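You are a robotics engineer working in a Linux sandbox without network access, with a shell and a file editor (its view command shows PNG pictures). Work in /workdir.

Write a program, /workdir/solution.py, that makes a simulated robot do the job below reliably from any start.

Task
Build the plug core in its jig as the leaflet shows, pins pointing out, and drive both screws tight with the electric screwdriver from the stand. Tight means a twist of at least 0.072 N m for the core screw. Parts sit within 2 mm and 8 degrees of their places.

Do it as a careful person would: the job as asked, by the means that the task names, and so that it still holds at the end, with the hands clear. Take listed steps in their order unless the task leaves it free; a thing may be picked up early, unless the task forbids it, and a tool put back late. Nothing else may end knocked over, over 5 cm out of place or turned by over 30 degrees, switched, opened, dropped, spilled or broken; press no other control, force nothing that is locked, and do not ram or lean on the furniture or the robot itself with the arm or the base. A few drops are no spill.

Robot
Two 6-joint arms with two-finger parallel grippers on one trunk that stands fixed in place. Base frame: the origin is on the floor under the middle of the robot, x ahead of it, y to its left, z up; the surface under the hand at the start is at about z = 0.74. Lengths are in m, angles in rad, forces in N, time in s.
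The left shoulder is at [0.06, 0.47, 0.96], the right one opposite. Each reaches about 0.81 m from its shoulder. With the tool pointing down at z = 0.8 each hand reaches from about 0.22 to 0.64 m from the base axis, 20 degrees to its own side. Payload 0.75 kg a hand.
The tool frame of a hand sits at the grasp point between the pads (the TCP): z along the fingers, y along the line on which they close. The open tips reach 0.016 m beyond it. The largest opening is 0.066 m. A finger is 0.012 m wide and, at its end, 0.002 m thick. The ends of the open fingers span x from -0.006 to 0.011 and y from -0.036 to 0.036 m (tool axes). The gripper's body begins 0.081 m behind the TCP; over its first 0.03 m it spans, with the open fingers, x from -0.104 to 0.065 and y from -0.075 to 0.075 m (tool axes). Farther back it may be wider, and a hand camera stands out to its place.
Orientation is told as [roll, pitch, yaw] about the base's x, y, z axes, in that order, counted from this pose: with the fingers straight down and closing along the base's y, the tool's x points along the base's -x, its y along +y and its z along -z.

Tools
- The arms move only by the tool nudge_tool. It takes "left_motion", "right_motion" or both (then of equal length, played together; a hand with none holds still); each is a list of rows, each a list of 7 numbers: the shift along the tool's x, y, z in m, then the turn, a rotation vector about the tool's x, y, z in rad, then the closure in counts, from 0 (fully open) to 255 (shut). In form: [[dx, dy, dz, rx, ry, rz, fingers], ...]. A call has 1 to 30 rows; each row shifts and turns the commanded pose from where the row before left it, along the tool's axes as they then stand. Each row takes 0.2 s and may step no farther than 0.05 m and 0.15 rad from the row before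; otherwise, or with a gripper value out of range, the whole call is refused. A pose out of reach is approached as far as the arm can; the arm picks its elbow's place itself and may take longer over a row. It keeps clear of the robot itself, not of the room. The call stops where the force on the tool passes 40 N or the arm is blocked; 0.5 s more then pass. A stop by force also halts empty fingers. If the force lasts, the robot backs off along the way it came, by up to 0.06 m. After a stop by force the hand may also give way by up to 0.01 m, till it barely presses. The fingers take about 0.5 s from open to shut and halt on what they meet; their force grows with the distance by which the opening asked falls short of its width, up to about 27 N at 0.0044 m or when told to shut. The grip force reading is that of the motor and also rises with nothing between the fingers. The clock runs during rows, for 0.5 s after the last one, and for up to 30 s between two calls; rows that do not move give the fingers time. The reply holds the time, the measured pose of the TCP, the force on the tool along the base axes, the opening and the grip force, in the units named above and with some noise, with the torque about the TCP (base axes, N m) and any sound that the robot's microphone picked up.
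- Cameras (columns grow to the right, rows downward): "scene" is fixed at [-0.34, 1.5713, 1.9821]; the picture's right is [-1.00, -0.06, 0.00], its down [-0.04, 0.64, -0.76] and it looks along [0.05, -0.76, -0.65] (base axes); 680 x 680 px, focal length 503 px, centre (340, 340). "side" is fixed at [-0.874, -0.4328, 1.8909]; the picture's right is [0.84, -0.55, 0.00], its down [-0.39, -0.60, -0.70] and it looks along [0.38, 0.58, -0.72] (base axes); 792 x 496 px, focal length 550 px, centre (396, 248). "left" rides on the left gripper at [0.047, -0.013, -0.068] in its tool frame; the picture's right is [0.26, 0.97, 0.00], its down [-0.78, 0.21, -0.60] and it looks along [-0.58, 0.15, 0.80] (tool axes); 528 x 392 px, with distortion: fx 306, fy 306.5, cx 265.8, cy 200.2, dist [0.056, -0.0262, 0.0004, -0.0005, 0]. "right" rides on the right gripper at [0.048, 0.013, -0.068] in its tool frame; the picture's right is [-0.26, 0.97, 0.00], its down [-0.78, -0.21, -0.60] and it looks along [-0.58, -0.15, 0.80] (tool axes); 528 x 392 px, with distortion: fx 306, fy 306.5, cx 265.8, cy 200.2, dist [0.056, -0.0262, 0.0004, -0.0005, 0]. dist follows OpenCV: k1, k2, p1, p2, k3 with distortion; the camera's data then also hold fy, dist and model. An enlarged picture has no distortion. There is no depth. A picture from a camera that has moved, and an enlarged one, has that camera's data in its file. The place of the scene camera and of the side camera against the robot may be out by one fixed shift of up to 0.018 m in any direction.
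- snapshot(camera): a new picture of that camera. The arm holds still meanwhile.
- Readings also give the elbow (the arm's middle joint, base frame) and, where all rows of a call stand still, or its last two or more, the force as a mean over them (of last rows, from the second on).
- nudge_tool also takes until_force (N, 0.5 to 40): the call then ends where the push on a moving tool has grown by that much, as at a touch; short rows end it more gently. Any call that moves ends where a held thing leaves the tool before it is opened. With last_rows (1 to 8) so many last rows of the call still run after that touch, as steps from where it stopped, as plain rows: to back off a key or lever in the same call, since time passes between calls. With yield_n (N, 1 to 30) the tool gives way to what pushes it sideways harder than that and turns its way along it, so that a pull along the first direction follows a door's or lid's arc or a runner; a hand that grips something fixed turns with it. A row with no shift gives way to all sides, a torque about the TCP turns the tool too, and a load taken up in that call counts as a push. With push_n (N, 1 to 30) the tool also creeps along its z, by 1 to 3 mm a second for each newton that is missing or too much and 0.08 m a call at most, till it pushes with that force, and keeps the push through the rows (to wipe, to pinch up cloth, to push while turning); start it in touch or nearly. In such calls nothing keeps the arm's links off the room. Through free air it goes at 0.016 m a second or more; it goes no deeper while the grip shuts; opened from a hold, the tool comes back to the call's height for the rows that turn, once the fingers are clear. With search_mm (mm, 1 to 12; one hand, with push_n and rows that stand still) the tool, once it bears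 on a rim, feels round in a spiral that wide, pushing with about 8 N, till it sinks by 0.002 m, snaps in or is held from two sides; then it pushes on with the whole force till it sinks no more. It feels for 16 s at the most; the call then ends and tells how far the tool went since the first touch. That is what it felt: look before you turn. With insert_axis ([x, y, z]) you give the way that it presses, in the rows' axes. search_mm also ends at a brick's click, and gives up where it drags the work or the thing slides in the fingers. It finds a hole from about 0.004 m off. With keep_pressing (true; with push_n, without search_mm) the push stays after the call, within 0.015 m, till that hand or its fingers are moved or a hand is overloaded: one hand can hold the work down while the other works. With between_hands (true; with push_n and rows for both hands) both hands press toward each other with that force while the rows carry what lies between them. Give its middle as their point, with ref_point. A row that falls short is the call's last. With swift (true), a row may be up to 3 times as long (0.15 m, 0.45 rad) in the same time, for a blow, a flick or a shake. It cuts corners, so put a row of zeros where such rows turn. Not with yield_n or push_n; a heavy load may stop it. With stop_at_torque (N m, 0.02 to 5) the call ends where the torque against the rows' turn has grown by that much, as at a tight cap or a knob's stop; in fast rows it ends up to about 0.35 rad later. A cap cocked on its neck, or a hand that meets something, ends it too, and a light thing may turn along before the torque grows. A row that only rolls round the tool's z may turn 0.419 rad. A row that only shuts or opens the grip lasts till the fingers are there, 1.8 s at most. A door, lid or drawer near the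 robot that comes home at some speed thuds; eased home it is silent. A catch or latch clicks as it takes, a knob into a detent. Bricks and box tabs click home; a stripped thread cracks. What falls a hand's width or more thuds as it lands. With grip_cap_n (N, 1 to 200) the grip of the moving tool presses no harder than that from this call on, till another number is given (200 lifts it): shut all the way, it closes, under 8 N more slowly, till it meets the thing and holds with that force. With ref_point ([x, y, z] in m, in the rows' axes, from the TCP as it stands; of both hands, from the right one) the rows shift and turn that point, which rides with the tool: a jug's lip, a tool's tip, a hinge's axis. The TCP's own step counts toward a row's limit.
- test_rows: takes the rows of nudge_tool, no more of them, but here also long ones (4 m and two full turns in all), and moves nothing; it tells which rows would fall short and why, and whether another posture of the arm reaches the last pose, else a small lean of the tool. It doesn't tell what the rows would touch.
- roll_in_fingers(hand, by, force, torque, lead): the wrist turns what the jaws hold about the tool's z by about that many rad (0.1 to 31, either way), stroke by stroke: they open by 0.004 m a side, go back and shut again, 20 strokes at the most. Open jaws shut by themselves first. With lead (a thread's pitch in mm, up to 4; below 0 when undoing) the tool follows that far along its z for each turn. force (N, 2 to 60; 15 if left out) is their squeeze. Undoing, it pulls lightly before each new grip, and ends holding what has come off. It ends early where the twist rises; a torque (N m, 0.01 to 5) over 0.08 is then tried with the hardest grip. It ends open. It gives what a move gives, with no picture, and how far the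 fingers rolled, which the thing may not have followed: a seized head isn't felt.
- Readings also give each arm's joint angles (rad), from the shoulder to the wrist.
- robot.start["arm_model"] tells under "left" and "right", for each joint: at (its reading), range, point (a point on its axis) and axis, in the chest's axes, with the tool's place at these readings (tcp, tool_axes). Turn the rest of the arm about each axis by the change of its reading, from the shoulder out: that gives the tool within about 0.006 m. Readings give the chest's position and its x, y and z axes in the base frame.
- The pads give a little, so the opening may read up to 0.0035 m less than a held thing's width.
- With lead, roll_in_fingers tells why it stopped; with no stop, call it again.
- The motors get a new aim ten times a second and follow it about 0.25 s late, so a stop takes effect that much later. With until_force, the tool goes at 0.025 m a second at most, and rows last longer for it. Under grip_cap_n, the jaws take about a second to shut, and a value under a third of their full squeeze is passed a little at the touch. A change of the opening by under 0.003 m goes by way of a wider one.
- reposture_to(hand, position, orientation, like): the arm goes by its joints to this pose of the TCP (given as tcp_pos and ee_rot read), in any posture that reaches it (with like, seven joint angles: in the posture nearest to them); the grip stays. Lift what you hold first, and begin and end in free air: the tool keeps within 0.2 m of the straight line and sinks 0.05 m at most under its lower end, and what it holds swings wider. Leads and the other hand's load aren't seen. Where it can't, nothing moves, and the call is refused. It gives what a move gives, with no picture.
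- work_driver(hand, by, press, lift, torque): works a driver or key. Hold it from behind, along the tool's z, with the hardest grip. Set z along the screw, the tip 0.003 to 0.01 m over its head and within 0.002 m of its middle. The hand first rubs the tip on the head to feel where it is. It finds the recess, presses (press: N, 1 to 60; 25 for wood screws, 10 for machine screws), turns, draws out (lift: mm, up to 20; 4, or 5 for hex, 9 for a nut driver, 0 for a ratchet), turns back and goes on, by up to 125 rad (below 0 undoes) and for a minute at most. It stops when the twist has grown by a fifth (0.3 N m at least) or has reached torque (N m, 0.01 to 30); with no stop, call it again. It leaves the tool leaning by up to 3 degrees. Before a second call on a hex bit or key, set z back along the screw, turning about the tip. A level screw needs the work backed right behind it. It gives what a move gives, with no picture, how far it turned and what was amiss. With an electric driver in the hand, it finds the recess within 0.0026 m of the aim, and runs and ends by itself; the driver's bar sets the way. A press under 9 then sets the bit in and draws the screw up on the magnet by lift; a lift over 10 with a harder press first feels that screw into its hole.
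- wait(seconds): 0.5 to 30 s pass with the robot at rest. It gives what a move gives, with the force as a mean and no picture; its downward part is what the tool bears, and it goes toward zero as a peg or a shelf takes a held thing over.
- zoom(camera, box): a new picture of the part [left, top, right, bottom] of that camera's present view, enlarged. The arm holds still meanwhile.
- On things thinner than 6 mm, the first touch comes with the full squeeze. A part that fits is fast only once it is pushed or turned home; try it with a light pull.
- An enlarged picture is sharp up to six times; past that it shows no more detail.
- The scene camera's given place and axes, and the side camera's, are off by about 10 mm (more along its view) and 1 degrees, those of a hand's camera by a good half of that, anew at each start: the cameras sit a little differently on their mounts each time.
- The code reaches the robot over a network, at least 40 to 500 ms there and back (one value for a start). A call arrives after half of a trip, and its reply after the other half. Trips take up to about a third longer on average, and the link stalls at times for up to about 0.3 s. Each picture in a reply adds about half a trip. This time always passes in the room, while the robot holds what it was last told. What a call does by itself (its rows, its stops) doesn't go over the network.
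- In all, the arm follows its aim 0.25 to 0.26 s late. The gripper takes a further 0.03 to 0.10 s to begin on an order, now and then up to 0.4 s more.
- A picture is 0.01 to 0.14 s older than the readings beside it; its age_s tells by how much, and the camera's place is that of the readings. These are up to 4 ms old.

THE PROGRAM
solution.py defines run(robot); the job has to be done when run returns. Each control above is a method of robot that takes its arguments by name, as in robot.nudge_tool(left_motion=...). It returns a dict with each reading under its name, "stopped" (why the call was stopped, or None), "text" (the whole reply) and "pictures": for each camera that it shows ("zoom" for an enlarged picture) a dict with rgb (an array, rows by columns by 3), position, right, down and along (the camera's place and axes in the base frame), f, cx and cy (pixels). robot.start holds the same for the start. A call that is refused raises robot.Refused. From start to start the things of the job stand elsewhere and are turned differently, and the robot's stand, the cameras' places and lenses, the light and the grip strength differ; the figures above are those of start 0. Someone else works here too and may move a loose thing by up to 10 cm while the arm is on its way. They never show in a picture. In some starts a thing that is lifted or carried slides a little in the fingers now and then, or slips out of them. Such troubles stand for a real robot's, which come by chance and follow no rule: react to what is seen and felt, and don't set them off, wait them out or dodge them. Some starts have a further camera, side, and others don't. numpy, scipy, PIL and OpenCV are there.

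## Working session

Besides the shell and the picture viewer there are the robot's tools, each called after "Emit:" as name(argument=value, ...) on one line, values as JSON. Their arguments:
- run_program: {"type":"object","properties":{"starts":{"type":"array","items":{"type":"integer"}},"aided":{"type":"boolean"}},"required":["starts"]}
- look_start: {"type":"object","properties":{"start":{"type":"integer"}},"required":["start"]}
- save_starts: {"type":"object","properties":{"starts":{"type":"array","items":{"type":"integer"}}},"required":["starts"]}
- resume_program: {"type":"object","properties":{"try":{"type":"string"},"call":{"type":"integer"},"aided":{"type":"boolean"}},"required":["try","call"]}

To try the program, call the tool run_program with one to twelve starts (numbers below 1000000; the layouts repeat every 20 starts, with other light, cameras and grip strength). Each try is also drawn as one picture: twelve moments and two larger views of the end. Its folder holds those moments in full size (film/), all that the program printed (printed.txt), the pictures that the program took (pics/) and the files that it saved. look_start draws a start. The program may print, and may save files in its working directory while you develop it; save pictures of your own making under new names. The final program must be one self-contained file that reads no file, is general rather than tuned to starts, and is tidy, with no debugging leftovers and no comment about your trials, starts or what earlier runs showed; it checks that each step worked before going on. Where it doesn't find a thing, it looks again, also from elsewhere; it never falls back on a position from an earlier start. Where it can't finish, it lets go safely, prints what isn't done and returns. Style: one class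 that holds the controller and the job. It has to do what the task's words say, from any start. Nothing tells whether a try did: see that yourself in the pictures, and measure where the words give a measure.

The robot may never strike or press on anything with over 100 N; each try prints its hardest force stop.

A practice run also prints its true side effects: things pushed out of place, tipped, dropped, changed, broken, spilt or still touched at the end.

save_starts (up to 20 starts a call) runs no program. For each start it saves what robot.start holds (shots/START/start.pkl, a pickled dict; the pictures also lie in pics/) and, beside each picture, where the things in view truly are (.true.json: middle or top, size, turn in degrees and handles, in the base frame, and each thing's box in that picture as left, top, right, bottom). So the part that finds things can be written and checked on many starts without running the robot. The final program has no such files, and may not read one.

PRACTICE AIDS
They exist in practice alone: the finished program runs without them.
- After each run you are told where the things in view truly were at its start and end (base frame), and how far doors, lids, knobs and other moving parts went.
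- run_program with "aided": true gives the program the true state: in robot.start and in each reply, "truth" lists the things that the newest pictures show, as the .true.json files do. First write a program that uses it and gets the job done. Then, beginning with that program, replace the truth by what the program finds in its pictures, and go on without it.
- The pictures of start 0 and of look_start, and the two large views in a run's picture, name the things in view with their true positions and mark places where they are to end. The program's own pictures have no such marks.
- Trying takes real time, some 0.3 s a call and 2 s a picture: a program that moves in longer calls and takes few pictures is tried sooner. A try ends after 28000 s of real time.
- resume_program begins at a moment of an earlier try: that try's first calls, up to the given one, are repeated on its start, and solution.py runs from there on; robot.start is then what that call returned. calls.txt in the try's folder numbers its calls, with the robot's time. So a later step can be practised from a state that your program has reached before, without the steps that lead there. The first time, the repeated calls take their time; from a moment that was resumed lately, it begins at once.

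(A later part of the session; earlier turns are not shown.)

Emit:
run_program(starts=[1008,1009,1010,1011,1012,1013,1014,1015,1016,1017,1018,1019])

```text
start 1008: the program ran to its end; ended at 1104 s after 786 calls; force stops 0; side effects: none; picture: runs/055_start1008/film.png
truly, at the start (base frame, m): core shell middle [0.321, 0.252, 0.75], turned -25.0 degrees; core cover middle [0.329, 0.143, 0.752], turned -45.0 degrees; contact fork middle [0.311, -0.115, 0.752], turned -98.0 degrees; contact fork middle [0.304, -0.166, 0.752], turned -98.0 degrees; divider middle [0.297, -0.22, 0.752], turned -98.0 degrees; thermal cutout middle [0.366, -0.299, 0.748], turned -48.0 degrees; prong carrier middle [0.263, -0.147, 0.752], turned -98.0 degrees; core screw middle [0.257, -0.192, 0.755], turned -98.0 degrees; core screw middle [0.252, -0.224, 0.755], turned -98.0 degrees; electric cross screwdriver middle [0.489, -0.18, 0.899], turned -90.0 degrees; way bar (green end pushed in: it drives in; red: o middle [0.484, -0.18, 0.848], slid to 0.005 (shut -0.005, open 0.005); electric cross screwdriver shaft middle [0.49, -0.18, 0.795], turned to 0.0 degrees (shut 0.0, open 360.0); core parts holder middle [0.283, -0.163, 0.745], turned -98.0 degrees; shell tray middle [0.324, 0.188, 0.747], turned -101.0 degrees; core leaflet middle [0.662, 0.143, 0.873], turned -109.0 degrees
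truly, at the end (base frame, m): core shell middle [0.42, 0.035, 0.758], turned -90.0 degrees; core cover middle [0.42, 0.036, 0.768], turned -89.0 degrees; contact fork middle [0.427, 0.033, 0.764], turned -89.0 degrees; contact fork middle [0.413, 0.033, 0.764], turned -90.0 degrees; divider middle [0.42, 0.034, 0.764], turned 91.0 degrees; thermal cutout middle [0.42, 0.053, 0.764], turned -90.0 degrees; prong carrier middle [0.42, 0.004, 0.764], turned -90.0 degrees; core screw middle [0.437, 0.04, 0.769], turned -117.0 degrees; core screw middle [0.404, 0.039, 0.769], turned -96.0 degrees; rocker switch middle [0.325, 0.565, 0.765], turned -90.0 degrees; cord inlet middle [0.325, 0.507, 0.755], turned -90.0 degrees; surge module middle [0.325, 0.623, 0.754], turned -90.0 degrees; safety shutter middle [0.39, 0.507, 0.75], turned -90.0 degrees; safety shutter middle [0.39, 0.565, 0.75], turned -90.0 degrees; strip parts tray middle [0.395, 0.565, 0.747], turned -90.0 degrees; safety shutter middle [0.39, 0.623, 0.75], turned -90.0 degrees
truly, parts that move: way bar (green end pushed in: it drives in; red: o slides from -5 (shut) to 5 (open) mm: 5 at the start, 5 to 5 on the way, 5 at the end; electric cross screwdriver shaft turns from 0 (shut) to 360 (open) degrees: 0 at the start, -9257.7 to 0.4 on the way, -9257.7 at the end
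The plug core is built and both screws are tight.

start 1009: the program ran to its end; ended at 1352 s after 869 calls; force stops 0; side effects: none; picture: runs/055_start1009/film.png
truly, at the start (base frame, m): core shell middle [0.484, 0.32, 0.75], turned -81.0 degrees; core cover middle [0.478, 0.201, 0.752], turned 36.0 degrees; contact fork middle [0.467, -0.114, 0.752], turned -104.0 degrees; contact fork middle [0.455, -0.165, 0.752], turned -104.0 degrees; divider middle [0.442, -0.217, 0.752], turned -104.0 degrees; thermal cutout middle [0.341, 0.152, 0.748], turned 40.0 degrees; prong carrier middle [0.415, -0.141, 0.752], turned -104.0 degrees; core screw middle [0.404, -0.185, 0.755], turned -104.0 degrees; core screw middle [0.396, -0.216, 0.755], turned -104.0 degrees; electric cross screwdriver middle [0.539, -0.18, 0.899], turned -90.0 degrees; shell tray middle [0.463, 0.254, 0.747], turned -101.0 degrees; way bar (green end pushed in: it drives in; red: o middle [0.534, -0.18, 0.848], slid to 0.005 (shut -0.005, open 0.005); core parts holder middle [0.433, -0.159, 0.745], turned -104.0 degrees; core leaflet middle [0.77, 0.129, 0.873], turned -93.0 degrees
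truly, at the end (base frame, m): core shell middle [0.47, 0.035, 0.758], turned -91.0 degrees; core cover middle [0.47, 0.036, 0.768], turned -92.0 degrees; contact fork middle [0.476, 0.033, 0.764], turned -90.0 degrees; contact fork middle [0.463, 0.034, 0.764], turned -91.0 degrees; thermal cutout middle [0.47, 0.054, 0.764], turned 88.0 degrees; prong carrier middle [0.469, 0.005, 0.764], turned -91.0 degrees; core screw middle [0.487, 0.04, 0.769], turned 47.0 degrees; core screw middle [0.454, 0.04, 0.769], turned 15.0 degrees; rocker switch middle [0.375, 0.565, 0.765], turned -90.0 degrees; cord inlet middle [0.375, 0.507, 0.755], turned -90.0 degrees; surge module middle [0.375, 0.623, 0.754], turned -90.0 degrees; strip parts tray middle [0.445, 0.565, 0.747], turned -90.0 degrees; socket face middle [0.509, 0.507, 0.75], turned -90.0 degrees; socket face middle [0.509, 0.565, 0.75], turned -90.0 degrees; socket face middle [0.509, 0.623, 0.75], turned -90.0 degrees; shell tray middle [0.463, 0.254, 0.747], turned -101.0 degrees
truly, parts that move: way bar (green end pushed in: it drives in; red: o slides from -5 (shut) to 5 (open) mm: 5 at the start, 5 to 5 on the way, 5 at the end; electric cross screwdriver shaft turns from 0 (shut) to 360 (open) degrees: 0 at the start, -8821.7 to 0 on the way, -8821.7 at the end
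The plug core is built and both screws are tight.

start 1010: the program ran to its end; ended at 1352 s after 773 calls; force stops 0; side effects: none; picture: runs/055_start1010/film.png
truly, at the start (base frame, m): core shell middle [0.486, 0.375, 0.75], turned -77.0 degrees; core cover middle [0.507, 0.282, 0.752], turned -77.0 degrees; contact fork middle [0.412, -0.066, 0.752], turned -116.0 degrees; contact fork middle [0.389, -0.113, 0.752], turned -116.0 degrees; divider middle [0.365, -0.161, 0.752], turned -116.0 degrees; prong carrier middle [0.355, -0.081, 0.752], turned -116.0 degrees; core screw middle [0.335, -0.122, 0.755], turned -116.0 degrees; core screw middle [0.321, -0.151, 0.755], turned -116.0 degrees; electric cross screwdriver middle [0.539, -0.13, 0.899], turned -90.0 degrees; way bar (green end pushed in: it drives in; red: o middle [0.534, -0.13, 0.848], slid to 0.005 (shut -0.005, open 0.005); core parts holder middle [0.369, -0.103, 0.745], turned -116.0 degrees; electric cross screwdriver shaft middle [0.54, -0.13, 0.795], turned to 0.0 degrees (shut 0.0, open 360.0); shell tray middle [0.496, 0.329, 0.747], turned -77.0 degrees
truly, at the end (base frame, m): core shell middle [0.47, 0.085, 0.758], turned -89.0 degrees; core cover middle [0.47, 0.086, 0.768], turned -89.0 degrees; contact fork middle [0.476, 0.084, 0.764], turned -89.0 degrees; prong carrier middle [0.47, 0.055, 0.764], turned -89.0 degrees; core screw middle [0.486, 0.09, 0.769], turned 7.0 degrees; core screw middle [0.453, 0.09, 0.769], turned -155.0 degrees; cord inlet middle [0.375, 0.558, 0.755], turned -90.0 degrees; rocker switch middle [0.375, 0.615, 0.765], turned -90.0 degrees; safety shutter middle [0.44, 0.557, 0.75], turned -90.0 degrees;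 surge module middle [0.375, 0.673, 0.754], turned -90.0 degrees; safety shutter middle [0.44, 0.615, 0.75], turned -90.0 degrees; strip parts tray middle [0.445, 0.615, 0.747], turned -90.0 degrees; safety shutter middle [0.44, 0.673, 0.75], turned -90.0 degrees; socket face middle [0.509, 0.557, 0.75], turned -90.0 degrees; socket face middle [0.509, 0.615, 0.75], turned -90.0 degrees; socket face middle [0.509, 0.673, 0.75], turned -90.0 degrees
truly, parts that move: way bar (green end pushed in: it drives in; red: o slides from -5 (shut) to 5 (open) mm: 5 at the start, 5 to 5 on the way, 5 at the end; electric cross screwdriver shaft turns from 0 (shut) to 360 (open) degrees: 0 at the start, -11318.4 to 0 on the way, -11317.4 at the end
The plug core is built and both screws are tight.

start 1011: the program ran to its end; ended at 1286 s after 849 calls; force stops 0; side effects: none; picture: runs/055_start1011/film.png
truly, at the start (base frame, m): core shell middle [0.384, 0.267, 0.75], turned 154.0 degrees; core cover middle [0.315, 0.138, 0.752], turned -83.0 degrees; contact fork middle [0.388, -0.095, 0.752], turned -94.0 degrees; contact fork middle [0.384, -0.147, 0.752], turned -94.0 degrees; divider middle [0.38, -0.201, 0.752], turned -94.0 degrees; thermal cutout middle [0.235, -0.149, 0.748], turned -136.0 degrees; prong carrier middle [0.341, -0.131, 0.752], turned -94.0 degrees; core screw middle [0.338, -0.176, 0.755], turned -94.0 degrees; core screw middle [0.336, -0.208, 0.755], turned -94.0 degrees; electric cross screwdriver middle [0.489, -0.18, 0.899], turned -90.0 degrees; way bar (green end pushed in: it drives in; red: o middle [0.484, -0.18, 0.848], slid to 0.005 (shut -0.005, open 0.005); electric cross screwdriver shaft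 middle [0.49, -0.18, 0.795], turned to 0.0 degrees (shut 0.0, open 360.0); shell tray middle [0.344, 0.204, 0.747], turned -119.0 degrees; core parts holder middle [0.362, -0.146, 0.745], turned -94.0 degrees; core leaflet middle [0.636, 0.235, 0.873], turned -93.0 degrees
truly, at the end (base frame, m): core shell middle [0.42, 0.034, 0.758], turned -90.0 degrees; core cover middle [0.42, 0.035, 0.768], turned -89.0 degrees; contact fork middle [0.427, 0.033, 0.764], turned -91.0 degrees; contact fork middle [0.413, 0.033, 0.764], turned -90.0 degrees; divider middle [0.42, 0.034, 0.764], turned -89.0 degrees; thermal cutout middle [0.42, 0.053, 0.764], turned 89.0 degrees; prong carrier middle [0.42, 0.004, 0.764], turned -90.0 degrees; core screw middle [0.437, 0.039, 0.769], turned -72.0 degrees; core screw middle [0.404, 0.039, 0.769], turned -73.0 degrees; rocker switch middle [0.325, 0.565, 0.765], turned -90.0 degrees; cord inlet middle [0.325, 0.507, 0.755], turned -90.0 degrees; surge module middle [0.325, 0.623, 0.754], turned -90.0 degrees; safety shutter middle [0.39, 0.507, 0.75], turned -90.0 degrees; safety shutter middle [0.39, 0.565, 0.75], turned -90.0 degrees; strip parts tray middle [0.395, 0.565, 0.747], turned -90.0 degrees; safety shutter middle [0.39, 0.623, 0.75], turned -90.0 degrees
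truly, parts that move: way bar (green end pushed in: it drives in; red: o slides from -5 (shut) to 5 (open) mm: 5 at the start, 5 to 5 on the way, 5 at the end; electric cross screwdriver shaft turns from 0 (shut) to 360 (open) degrees: 0 at the start, -9212 to 0 on the way, -9212 at the end
The plug core is built and both screws are tight.

start 1012: the program ran to its end; ended at 1300 s after 890 calls; force stops 0; side effects: none; picture: runs/055_start1012/film.png
truly, at the start (base frame, m): core shell middle [0.512, 0.307, 0.75], turned 165.0 degrees; core cover middle [0.464, 0.225, 0.752], turned -104.0 degrees; contact fork middle [0.399, 0.005, 0.752], turned -64.0 degrees; contact fork middle [0.422, -0.042, 0.752], turned -64.0 degrees; divider middle [0.445, -0.091, 0.752], turned -64.0 degrees; thermal cutout middle [0.383, -0.185, 0.748], turned 151.0 degrees; prong carrier middle [0.376, -0.05, 0.752], turned -64.0 degrees; core screw middle [0.396, -0.09, 0.755], turned -64.0 degrees; core screw middle [0.41, -0.119, 0.755], turned -64.0 degrees; core parts holder middle [0.402, -0.052, 0.745], turned -64.0 degrees; electric cross screwdriver middle [0.589, -0.18, 0.899], turned -90.0 degrees; shell tray middle [0.515, 0.286, 0.747], turned -119.0 degrees; way bar (green end pushed in: it drives in; red: o middle [0.584, -0.18, 0.848], slid to 0.005 (shut -0.005, open 0.005); electric cross screwdriver shaft middle [0.59, -0.18, 0.795], turned to 0.0 degrees (shut 0.0, open 360.0); cord inlet middle [0.425, 0.508, 0.755], turned -90.0 degrees; safety shutter middle [0.49, 0.507, 0.75], turned -90.0 degrees
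truly, at the end (base frame, m): core shell middle [0.52, 0.035, 0.758], turned -91.0 degrees; core cover middle [0.52, 0.036, 0.768], turned -92.0 degrees; contact fork middle [0.527, 0.033, 0.764], turned -90.0 degrees; divider middle [0.52, 0.034, 0.764], turned -91.0 degrees; prong carrier middle [0.52, 0.004, 0.764], turned -92.0 degrees; core screw middle [0.537, 0.039, 0.769], turned 47.0 degrees; core screw middle [0.504, 0.04, 0.769], turned 87.0 degrees; rocker switch middle [0.425, 0.565, 0.765], turned -90.0 degrees; cord inlet middle [0.425, 0.508, 0.755], turned -90.0 degrees; surge module middle [0.425, 0.623, 0.754], turned -90.0 degrees; safety shutter middle [0.49, 0.507, 0.75], turned -90.0 degrees; safety shutter middle [0.49, 0.565, 0.75], turned -90.0 degrees; strip parts tray middle [0.495, 0.565, 0.747], turned -90.0 degrees; socket face middle [0.559, 0.507, 0.75], turned -90.0 degrees; socket face middle [0.559, 0.565, 0.75], turned -90.0 degrees; socket face middle [0.559, 0.623, 0.75], turned -90.0 degrees
truly, parts that move: way bar (green end pushed in: it drives in; red: o slides from -5 (shut) to 5 (open) mm: 5 at the start, 5 to 5 on the way, 5 at the end; electric cross screwdriver shaft turns from 0 (shut) to 360 (open) degrees: 0 at the start, -9705.8 to 0 on the way, -9705.8 at the end
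The plug core is built and both screws are tight.

start 1013: the program ran to its end; ended at 4448 s after 2058 calls; force stops 0; side effects: none; picture: runs/055_start1013/film.png
truly, at the start (base frame, m): core shell middle [0.352, 0.277, 0.75], turned -71.0 degrees; core cover middle [0.374, 0.173, 0.752], turned -113.0 degrees; contact fork middle [0.409, -0.136, 0.752], turned -62.0 degrees; contact fork middle [0.433, -0.182, 0.752], turned -62.0 degrees; thermal cutout middle [0.426, -0.05, 0.748], turned -4.0 degrees; prong carrier middle [0.388, -0.191, 0.752], turned -62.0 degrees; electric cross screwdriver middle [0.539, -0.18, 0.899], turned -90.0 degrees; way bar (green end pushed in: it drives in; red: o middle [0.534, -0.18, 0.848], slid to 0.005 (shut -0.005, open 0.005); electric cross screwdriver shaft middle [0.54, -0.18, 0.795], turned to 0.0 degrees (shut 0.0, open 360.0); core parts holder middle [0.414, -0.192, 0.745], turned -62.0 degrees; shell tray middle [0.368, 0.232, 0.747], turned -71.0 degrees; core leaflet middle [0.668, 0.11, 0.873], turned -102.0 degrees
truly, at the end (base frame, m): core shell middle [0.47, 0.035, 0.758], turned -90.0 degrees; core cover middle [0.47, 0.036, 0.768], turned -92.0 degrees; contact fork middle [0.477, 0.033, 0.764], turned 90.0 degrees; contact fork middle [0.463, 0.033, 0.764], turned -90.0 degrees; thermal cutout middle [0.47, 0.054, 0.764], turned -91.0 degrees; prong carrier middle [0.47, 0.004, 0.764], turned -90.0 degrees; core screw middle [0.453, 0.04, 0.769], turned -176.0 degrees; core screw middle [0.486, 0.04, 0.769], turned -87.0 degrees; rocker switch middle [0.375, 0.565, 0.765], turned -90.0 degrees; cord inlet middle [0.375, 0.507, 0.755], turned -90.0 degrees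; surge module middle [0.375, 0.623, 0.754], turned -90.0 degrees; safety shutter middle [0.44, 0.507, 0.75], turned -90.0 degrees; safety shutter middle [0.44, 0.565, 0.75], turned -90.0 degrees; strip parts tray middle [0.445, 0.565, 0.747], turned -90.0 degrees; safety shutter middle [0.44, 0.623, 0.75], turned -90.0 degrees; socket face middle [0.509, 0.507, 0.75], turned -90.0 degrees
truly, parts that move: way bar (green end pushed in: it drives in; red: o slides from -5 (shut) to 5 (open) mm: 5 at the start, 5 to 5 on the way, 5 at the end; electric cross screwdriver shaft turns from 0 (shut) to 360 (open) degrees: 0 at the start, -9820.5 to 0 on the way, -9820.5 at the end
Mishap: the first screw is nowhere to be seen
Mishap: the second screw is nowhere to be seen
Mishap: the second screw is nowhere to be seen
Mishap: the fingers missed the second fork
Mishap: the second fork is not where it was
Mishap: the fingers missed the second fork
Mishap: the fingers missed the second fork
Mishap: the fingers missed the second fork
Mishap: the fingers missed the second fork
Mishap: the fingers missed the second fork
Mishap: the fingers missed the second fork
Mishap: the fingers missed the second screw
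Mishap: the fingers missed the second screw
Mishap: the second screw is not where it was
The plug core is built and both screws are tight.

start 1014: the program ran to its end; ended at 1176 s after 740 calls; force stops 0; side effects: none; picture: runs/055_start1014/film.png
truly, at the start (base frame, m): core shell middle [0.344, 0.361, 0.75], turned -75.0 degrees; core cover middle [0.325, 0.275, 0.752], turned -72.0 degrees; contact fork middle [0.37, -0.048, 0.752], turned -120.0 degrees; contact fork middle [0.343, -0.093, 0.752], turned -120.0 degrees; divider middle [0.316, -0.139, 0.752], turned -120.0 degrees; thermal cutout middle [0.329, -0.25, 0.748], turned 20.0 degrees; prong carrier middle [0.312, -0.059, 0.752], turned -120.0 degrees; core screw middle [0.289, -0.098, 0.755], turned -120.0 degrees; core screw middle [0.273, -0.126, 0.755], turned -120.0 degrees; electric cross screwdriver middle [0.439, -0.13, 0.899], turned -90.0 degrees; way bar (green end pushed in: it drives in; red: o middle [0.434, -0.13, 0.848], slid to 0.005 (shut -0.005, open 0.005); shell tray middle [0.345, 0.334, 0.747], turned -92.0 degrees; core leaflet middle [0.648, 0.238, 0.873], turned -77.0 degrees; electric cross screwdriver shaft middle [0.44, -0.13, 0.795], turned to 0.0 degrees (shut 0.0, open 360.0); core parts holder middle [0.324, -0.082, 0.745], turned -120.0 degrees; socket face middle [0.409, 0.557, 0.75], turned -90.0 degrees
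truly, at the end (base frame, m): core shell middle [0.37, 0.085, 0.758], turned -91.0 degrees; core cover middle [0.37, 0.086, 0.768], turned -91.0 degrees; contact fork middle [0.363, 0.083, 0.764], turned -91.0 degrees; divider middle [0.37, 0.084, 0.764], turned -90.0 degrees; thermal cutout middle [0.37, 0.103, 0.764], turned -92.0 degrees; prong carrier middle [0.37, 0.054, 0.764], turned -91.0 degrees; core screw middle [0.386, 0.09, 0.769], turned -16.0 degrees; core screw middle [0.353, 0.09, 0.769], turned -107.0 degrees; cord inlet middle [0.275, 0.557, 0.755], turned -90.0 degrees; rocker switch middle [0.275, 0.615, 0.765], turned -90.0 degrees; safety shutter middle [0.34, 0.557, 0.75], turned -90.0 degrees; safety shutter middle [0.34, 0.615, 0.75], turned -90.0 degrees; socket face middle [0.409, 0.557, 0.75], turned -90.0 degrees; strip parts tray middle [0.345, 0.615, 0.747], turned -90.0 degrees; socket face middle [0.409, 0.615, 0.75], turned -90.0 degrees; surge module middle [0.275, 0.673, 0.754], turned -90.0 degrees
truly, parts that move: way bar (green end pushed in: it drives in; red: o slides from -5 (shut) to 5 (open) mm: 5 at the start, 5 to 5 on the way, 5 at the end; electric cross screwdriver shaft turns from 0 (shut) to 360 (open) degrees: 0 at the start, -10078.7 to 0 on the way, -10078.7 at the end
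The plug core is built and both screws are tight.

start 1015: the program ran to its end; ended at 1057 s after 807 calls; force stops 0; side effects: none; picture: runs/055_start1015/film.png
truly, at the start (base frame, m): core shell middle [0.455, 0.241, 0.75], turned 68.0 degrees; core cover middle [0.426, 0.164, 0.752], turned -104.0 degrees; contact fork middle [0.358, -0.124, 0.752], turned -68.0 degrees; contact fork middle [0.378, -0.172, 0.752], turned -68.0 degrees; divider middle [0.398, -0.222, 0.752], turned -68.0 degrees; prong carrier middle [0.332, -0.176, 0.752], turned -68.0 degrees; core screw middle [0.349, -0.218, 0.755], turned -68.0 degrees; core screw middle [0.361, -0.248, 0.755], turned -68.0 degrees; electric cross screwdriver middle [0.539, -0.23, 0.899], turned -90.0 degrees; way bar (green end pushed in: it drives in; red: o middle [0.534, -0.23, 0.848], slid to 0.005 (shut -0.005, open 0.005); shell tray middle [0.438, 0.21, 0.747], turned -104.0 degrees; core parts holder middle [0.357, -0.18, 0.745], turned -68.0 degrees; core leaflet middle [0.747, 0.076, 0.873], turned -75.0 degrees
truly, at the end (base frame, m): core shell middle [0.47, -0.015, 0.758], turned -89.0 degrees; core cover middle [0.469, -0.014, 0.768], turned -87.0 degrees; contact fork middle [0.477, -0.016, 0.764], turned 91.0 degrees; contact fork middle [0.463, -0.017, 0.764], turned 91.0 degrees; divider middle [0.47, -0.016, 0.764], turned -89.0 degrees; prong carrier middle [0.47, -0.046, 0.764], turned -90.0 degrees; core screw middle [0.486, -0.01, 0.769], turned -33.0 degrees; core screw middle [0.453, -0.01, 0.769], turned -3.0 degrees; rocker switch middle [0.375, 0.515, 0.765], turned -90.0 degrees; surge module middle [0.375, 0.573, 0.754], turned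 -90.0 degrees; cord inlet middle [0.375, 0.457, 0.755], turned -90.0 degrees; safety shutter middle [0.44, 0.515, 0.75], turned -90.0 degrees; safety shutter middle [0.44, 0.573, 0.75], turned -90.0 degrees; safety shutter middle [0.44, 0.457, 0.75], turned -90.0 degrees; strip parts tray middle [0.445, 0.515, 0.747], turned -90.0 degrees; socket face middle [0.509, 0.515, 0.75], turned -90.0 degrees
truly, parts that move: way bar (green end pushed in: it drives in; red: o slides from -5 (shut) to 5 (open) mm: 5 at the start, 5 to 5 on the way, 5 at the end; electric cross screwdriver shaft turns from 0 (shut) to 360 (open) degrees: 0 at the start, -9917 to 0 on the way, -9916.7 at the end
The plug core is built and both screws are tight.

start 1016: the program ran to its end; ended at 1861 s after 1079 calls; force stops 0; side effects: none; picture: runs/055_start1016/film.png
truly, at the start (base frame, m): core shell middle [0.342, 0.274, 0.75], turned -19.0 degrees; core cover middle [0.273, 0.204, 0.752], turned 130.0 degrees; contact fork middle [0.25, -0.006, 0.752], turned -79.0 degrees; contact fork middle [0.26, -0.057, 0.752], turned -79.0 degrees; divider middle [0.27, -0.11, 0.752], turned -79.0 degrees; thermal cutout middle [0.416, -0.078, 0.748], turned -152.0 degrees; core screw middle [0.229, -0.128, 0.755], turned -79.0 degrees; electric cross screwdriver middle [0.439, -0.18, 0.899], turned -90.0 degrees; shell tray middle [0.312, 0.251, 0.747], turned -111.0 degrees; core leaflet middle [0.553, 0.143, 0.873], turned -93.0 degrees; way bar (green end pushed in: it drives in; red: o middle [0.434, -0.18, 0.848], slid to 0.005 (shut -0.005, open 0.005); electric cross screwdriver shaft middle [0.44, -0.18, 0.795], turned to 0.0 degrees (shut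 0.0, open 360.0); core parts holder middle [0.238, -0.061, 0.745], turned -79.0 degrees; cord inlet middle [0.275, 0.507, 0.755], turned -90.0 degrees; safety shutter middle [0.34, 0.507, 0.75], turned -90.0 degrees
truly, at the end (base frame, m): core shell middle [0.37, 0.035, 0.758], turned -90.0 degrees; core cover middle [0.37, 0.036, 0.768], turned -91.0 degrees; thermal cutout middle [0.37, 0.054, 0.764], turned 90.0 degrees; prong carrier middle [0.37, 0.004, 0.764], turned -90.0 degrees; core screw middle [0.386, 0.04, 0.769], turned -9.0 degrees; core screw middle [0.353, 0.04, 0.769], turned 24.0 degrees; rocker switch middle [0.275, 0.565, 0.765], turned -90.0 degrees; cord inlet middle [0.275, 0.507, 0.755], turned -90.0 degrees; safety shutter middle [0.34, 0.507, 0.75], turned -90.0 degrees; safety shutter middle [0.34, 0.565, 0.75], turned -90.0 degrees; strip parts tray middle [0.345, 0.565, 0.747], turned -90.0 degrees; surge module middle [0.275, 0.623, 0.754], turned -90.0 degrees; socket face middle [0.409, 0.507, 0.75], turned -90.0 degrees; socket face middle [0.409, 0.565, 0.75], turned -90.0 degrees; safety shutter middle [0.34, 0.623, 0.75], turned -90.0 degrees; socket face middle [0.409, 0.623, 0.75], turned -90.0 degrees
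truly, parts that move: way bar (green end pushed in: it drives in; red: o slides from -5 (shut) to 5 (open) mm: 5 at the start, 5 to 5 on the way, 5 at the end; electric cross screwdriver shaft turns from 0 (shut) to 360 (open) degrees: 0 at the start, -9449.2 to 0.9 on the way, -9448.8 at the end
The plug core is built and both screws are tight.

start 1017: the program ran to its end; ended at 1038 s after 755 calls; force stops 0; side effects: none; picture: runs/055_start1017/film.png
truly, at the start (base frame, m): core shell middle [0.425, 0.157, 0.75], turned 122.0 degrees; core cover middle [0.375, 0.076, 0.752], turned -162.0 degrees; contact fork middle [0.334, -0.064, 0.752], turned -79.0 degrees; contact fork middle [0.343, -0.115, 0.752], turned -79.0 degrees; divider middle [0.354, -0.169, 0.752], turned -79.0 degrees; thermal cutout middle [0.428, -0.126, 0.748], turned 33.0 degrees; prong carrier middle [0.298, -0.111, 0.752], turned -79.0 degrees; electric cross screwdriver middle [0.539, -0.23, 0.899], turned -90.0 degrees; way bar (green end pushed in: it drives in; red: o middle [0.534, -0.23, 0.848], slid to 0.005 (shut -0.005, open 0.005); shell tray middle [0.39, 0.117, 0.747], turned -117.0 degrees; core parts holder middle [0.322, -0.12, 0.745], turned -79.0 degrees
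truly, at the end (base frame, m): core shell middle [0.47, -0.015, 0.758], turned -89.0 degrees; core cover middle [0.469, -0.014, 0.768], turned -89.0 degrees; contact fork middle [0.476, -0.016, 0.764], turned 91.0 degrees; contact fork middle [0.463, -0.017, 0.764], turned -89.0 degrees; divider middle [0.469, -0.016, 0.764], turned 91.0 degrees; thermal cutout middle [0.469, 0.003, 0.764], turned -89.0 degrees; prong carrier middle [0.47, -0.046, 0.764], turned -90.0 degrees; core screw middle [0.486, -0.01, 0.769], turned -30.0 degrees; core screw middle [0.453, -0.01, 0.769], turned -7.0 degrees; rocker switch middle [0.375, 0.515, 0.765], turned -90.0 degrees; surge module middle [0.375, 0.573, 0.754], turned -90.0 degrees; cord inlet middle [0.375, 0.457, 0.755], turned -90.0 degrees; safety shutter middle [0.44, 0.515, 0.75], turned -90.0 degrees; safety shutter middle [0.44, 0.573, 0.75], turned -90.0 degrees; safety shutter middle [0.44, 0.457, 0.75], turned -90.0 degrees; strip parts tray middle [0.445, 0.515, 0.747], turned -90.0 degrees
truly, parts that move: way bar (green end pushed in: it drives in; red: o slides from -5 (shut) to 5 (open) mm: 5 at the start, 5 to 5 on the way, 5 at the end; electric cross screwdriver shaft turns from 0 (shut) to 360 (open) degrees: 0 at the start, -9074.6 to 0.2 on the way, -9074.6 at the end
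The plug core is built and both screws are tight.

start 1018: the program ran to its end; ended at 1040 s after 747 calls; force stops 0; side effects: none; picture: runs/055_start1018/film.png
truly, at the start (base frame, m): core shell middle [0.494, 0.28, 0.75], turned -124.0 degrees; core cover middle [0.43, 0.182, 0.752], turned -57.0 degrees; contact fork middle [0.35, -0.167, 0.752], turned -69.0 degrees; contact fork middle [0.369, -0.215, 0.752], turned -69.0 degrees; thermal cutout middle [0.383, 0.053, 0.748], turned 19.0 degrees; prong carrier middle [0.323, -0.219, 0.752], turned -69.0 degrees; electric cross screwdriver middle [0.539, -0.23, 0.899], turned -90.0 degrees; way bar (green end pushed in: it drives in; red: o middle [0.534, -0.23, 0.848], slid to 0.005 (shut -0.005, open 0.005); core parts holder middle [0.348, -0.223, 0.745], turned -69.0 degrees; shell tray middle [0.467, 0.241, 0.747], turned -124.0 degrees
truly, at the end (base frame, m): core shell middle [0.47, -0.015, 0.758], turned -90.0 degrees; core cover middle [0.47, -0.014, 0.768], turned -89.0 degrees; contact fork middle [0.477, -0.017, 0.764], turned 90.0 degrees; contact fork middle [0.463, -0.017, 0.764], turned 90.0 degrees; thermal cutout middle [0.47, 0.004, 0.764], turned -91.0 degrees; prong carrier middle [0.47, -0.046, 0.764], turned -90.0 degrees; core screw middle [0.487, -0.01, 0.769], turned -48.0 degrees; core screw middle [0.454, -0.01, 0.769], turned -6.0 degrees; rocker switch middle [0.375, 0.515, 0.765], turned -90.0 degrees; surge module middle [0.375, 0.573, 0.754], turned -90.0 degrees; cord inlet middle [0.375, 0.458, 0.755], turned -90.0 degrees; safety shutter middle [0.44, 0.515, 0.75], turned -90.0 degrees; safety shutter middle [0.44, 0.573, 0.75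], turned -90.0 degrees; safety shutter middle [0.44, 0.457, 0.75], turned -90.0 degrees; strip parts tray middle [0.445, 0.515, 0.747], turned -90.0 degrees; socket face middle [0.509, 0.515, 0.75], turned -90.0 degrees
truly, parts that move: way bar (green end pushed in: it drives in; red: o slides from -5 (shut) to 5 (open) mm: 5 at the start, 5 to 5 on the way, 5 at the end; electric cross screwdriver shaft turns from 0 (shut) to 360 (open) degrees: 0 at the start, -9482.2 to 0 on the way, -9481.8 at the end
The plug core is built and both screws are tight.

start 1019: the program ran to its end; ended at 1274 s after 843 calls; force stops 0; side effects: none; picture: runs/055_start1019/film.png
truly, at the start (base frame, m): core shell middle [0.464, 0.206, 0.75], turned -167.0 degrees; core cover middle [0.417, 0.104, 0.752], turned -157.0 degrees; contact fork middle [0.387, -0.198, 0.752], turned -59.0 degrees; contact fork middle [0.413, -0.243, 0.752], turned -59.0 degrees; divider middle [0.441, -0.289, 0.752], turned -59.0 degrees; thermal cutout middle [0.56, 0.048, 0.748], turned -90.0 degrees; prong carrier middle [0.369, -0.254, 0.752], turned -59.0 degrees; core screw middle [0.392, -0.293, 0.755], turned -59.0 degrees; core screw middle [0.408, -0.32, 0.755], turned -59.0 degrees; core parts holder middle [0.394, -0.254, 0.745], turned -59.0 degrees; electric cross screwdriver middle [0.589, -0.28, 0.899], turned -90.0 degrees; shell tray middle [0.449, 0.174, 0.747], turned -109.0 degrees; way bar (green end pushed in: it drives in; red: o middle [0.584, -0.28, 0.848], slid to 0.005 (shut -0.005, open 0.005); electric cross screwdriver shaft middle [0.59, -0.28, 0.795], turned to 0.0 degrees (shut 0.0, open 360.0); cord inlet middle [0.425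, 0.408, 0.755], turned -90.0 degrees
truly, at the end (base frame, m): core shell middle [0.52, -0.065, 0.758], turned -89.0 degrees; core cover middle [0.519, -0.064, 0.768], turned -88.0 degrees; contact fork middle [0.526, -0.066, 0.764], turned 91.0 degrees; contact fork middle [0.512, -0.066, 0.764], turned 91.0 degrees; divider middle [0.519, -0.066, 0.764], turned -88.0 degrees; thermal cutout middle [0.519, -0.046, 0.764], turned -89.0 degrees; prong carrier middle [0.52, -0.096, 0.764], turned -90.0 degrees; core screw middle [0.536, -0.06, 0.769], turned 80.0 degrees; core screw middle [0.503, -0.06, 0.769], turned 82.0 degrees; rocker switch middle [0.425, 0.465, 0.765], turned -90.0 degrees; surge module middle [0.425, 0.523, 0.754], turned -90.0 degrees; cord inlet middle [0.425, 0.408, 0.755], turned -90.0 degrees; safety shutter middle [0.49, 0.523, 0.75], turned -90.0 degrees; safety shutter middle [0.49, 0.465, 0.75], turned -90.0 degrees; strip parts tray middle [0.495, 0.465, 0.747], turned -90.0 degrees; safety shutter middle [0.49, 0.407, 0.75], turned -90.0 degrees
truly, parts that move: way bar (green end pushed in: it drives in; red: o slides from -5 (shut) to 5 (open) mm: 5 at the start, 5 to 5 on the way, 5 at the end; electric cross screwdriver shaft turns from 0 (shut) to 360 (open) degrees: 0 at the start, -10281.6 to 0.5 on the way, -10281.5 at the end
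The plug core is built and both screws are tight.
```

```bash
cd /workdir && cp -r src src_055 && cp solution.py solution_055.py && ls runs | tail -15 && wc -l src/*.py solution.py && ls runs/055_start1013 && cat runs/055_start1013/printed.txt | head -60
```

```text
054_start56
054_start76
054_start96
055_start1008
055_start1009
055_start1010
055_start1011
055_start1012
055_start1013
055_start1014
055_start1015
055_start1016
055_start1017
055_start1018
055_start1019
   183 src/a_geom.py
   139 src/b_shapes.py
   402 src/c_vision.py
   279 src/d_arm.py
   651 src/e_job.py
   554 src/f_handle.py
   241 src/g_drive.py
     2 src/z_run.py
  2451 solution.py
  4902 total
calls.txt
film
film.png
pics
printed.txt
solution.py
Mishap: the first screw is nowhere to be seen
Mishap: the second screw is nowhere to be seen
Mishap: the second screw is nowhere to be seen
Mishap: the fingers missed the second fork
Mishap: the second fork is not where it was
Mishap: the fingers missed the second fork
Mishap: the fingers missed the second fork
Mishap: the fingers missed the second fork
Mishap: the fingers missed the second fork
Mishap: the fingers missed the second fork
Mishap: the fingers missed the second fork
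Mishap: the fingers missed the second screw
Mishap: the fingers missed the second screw
Mishap: the second screw is not where it was
The plug core is built and both screws are tight.
```

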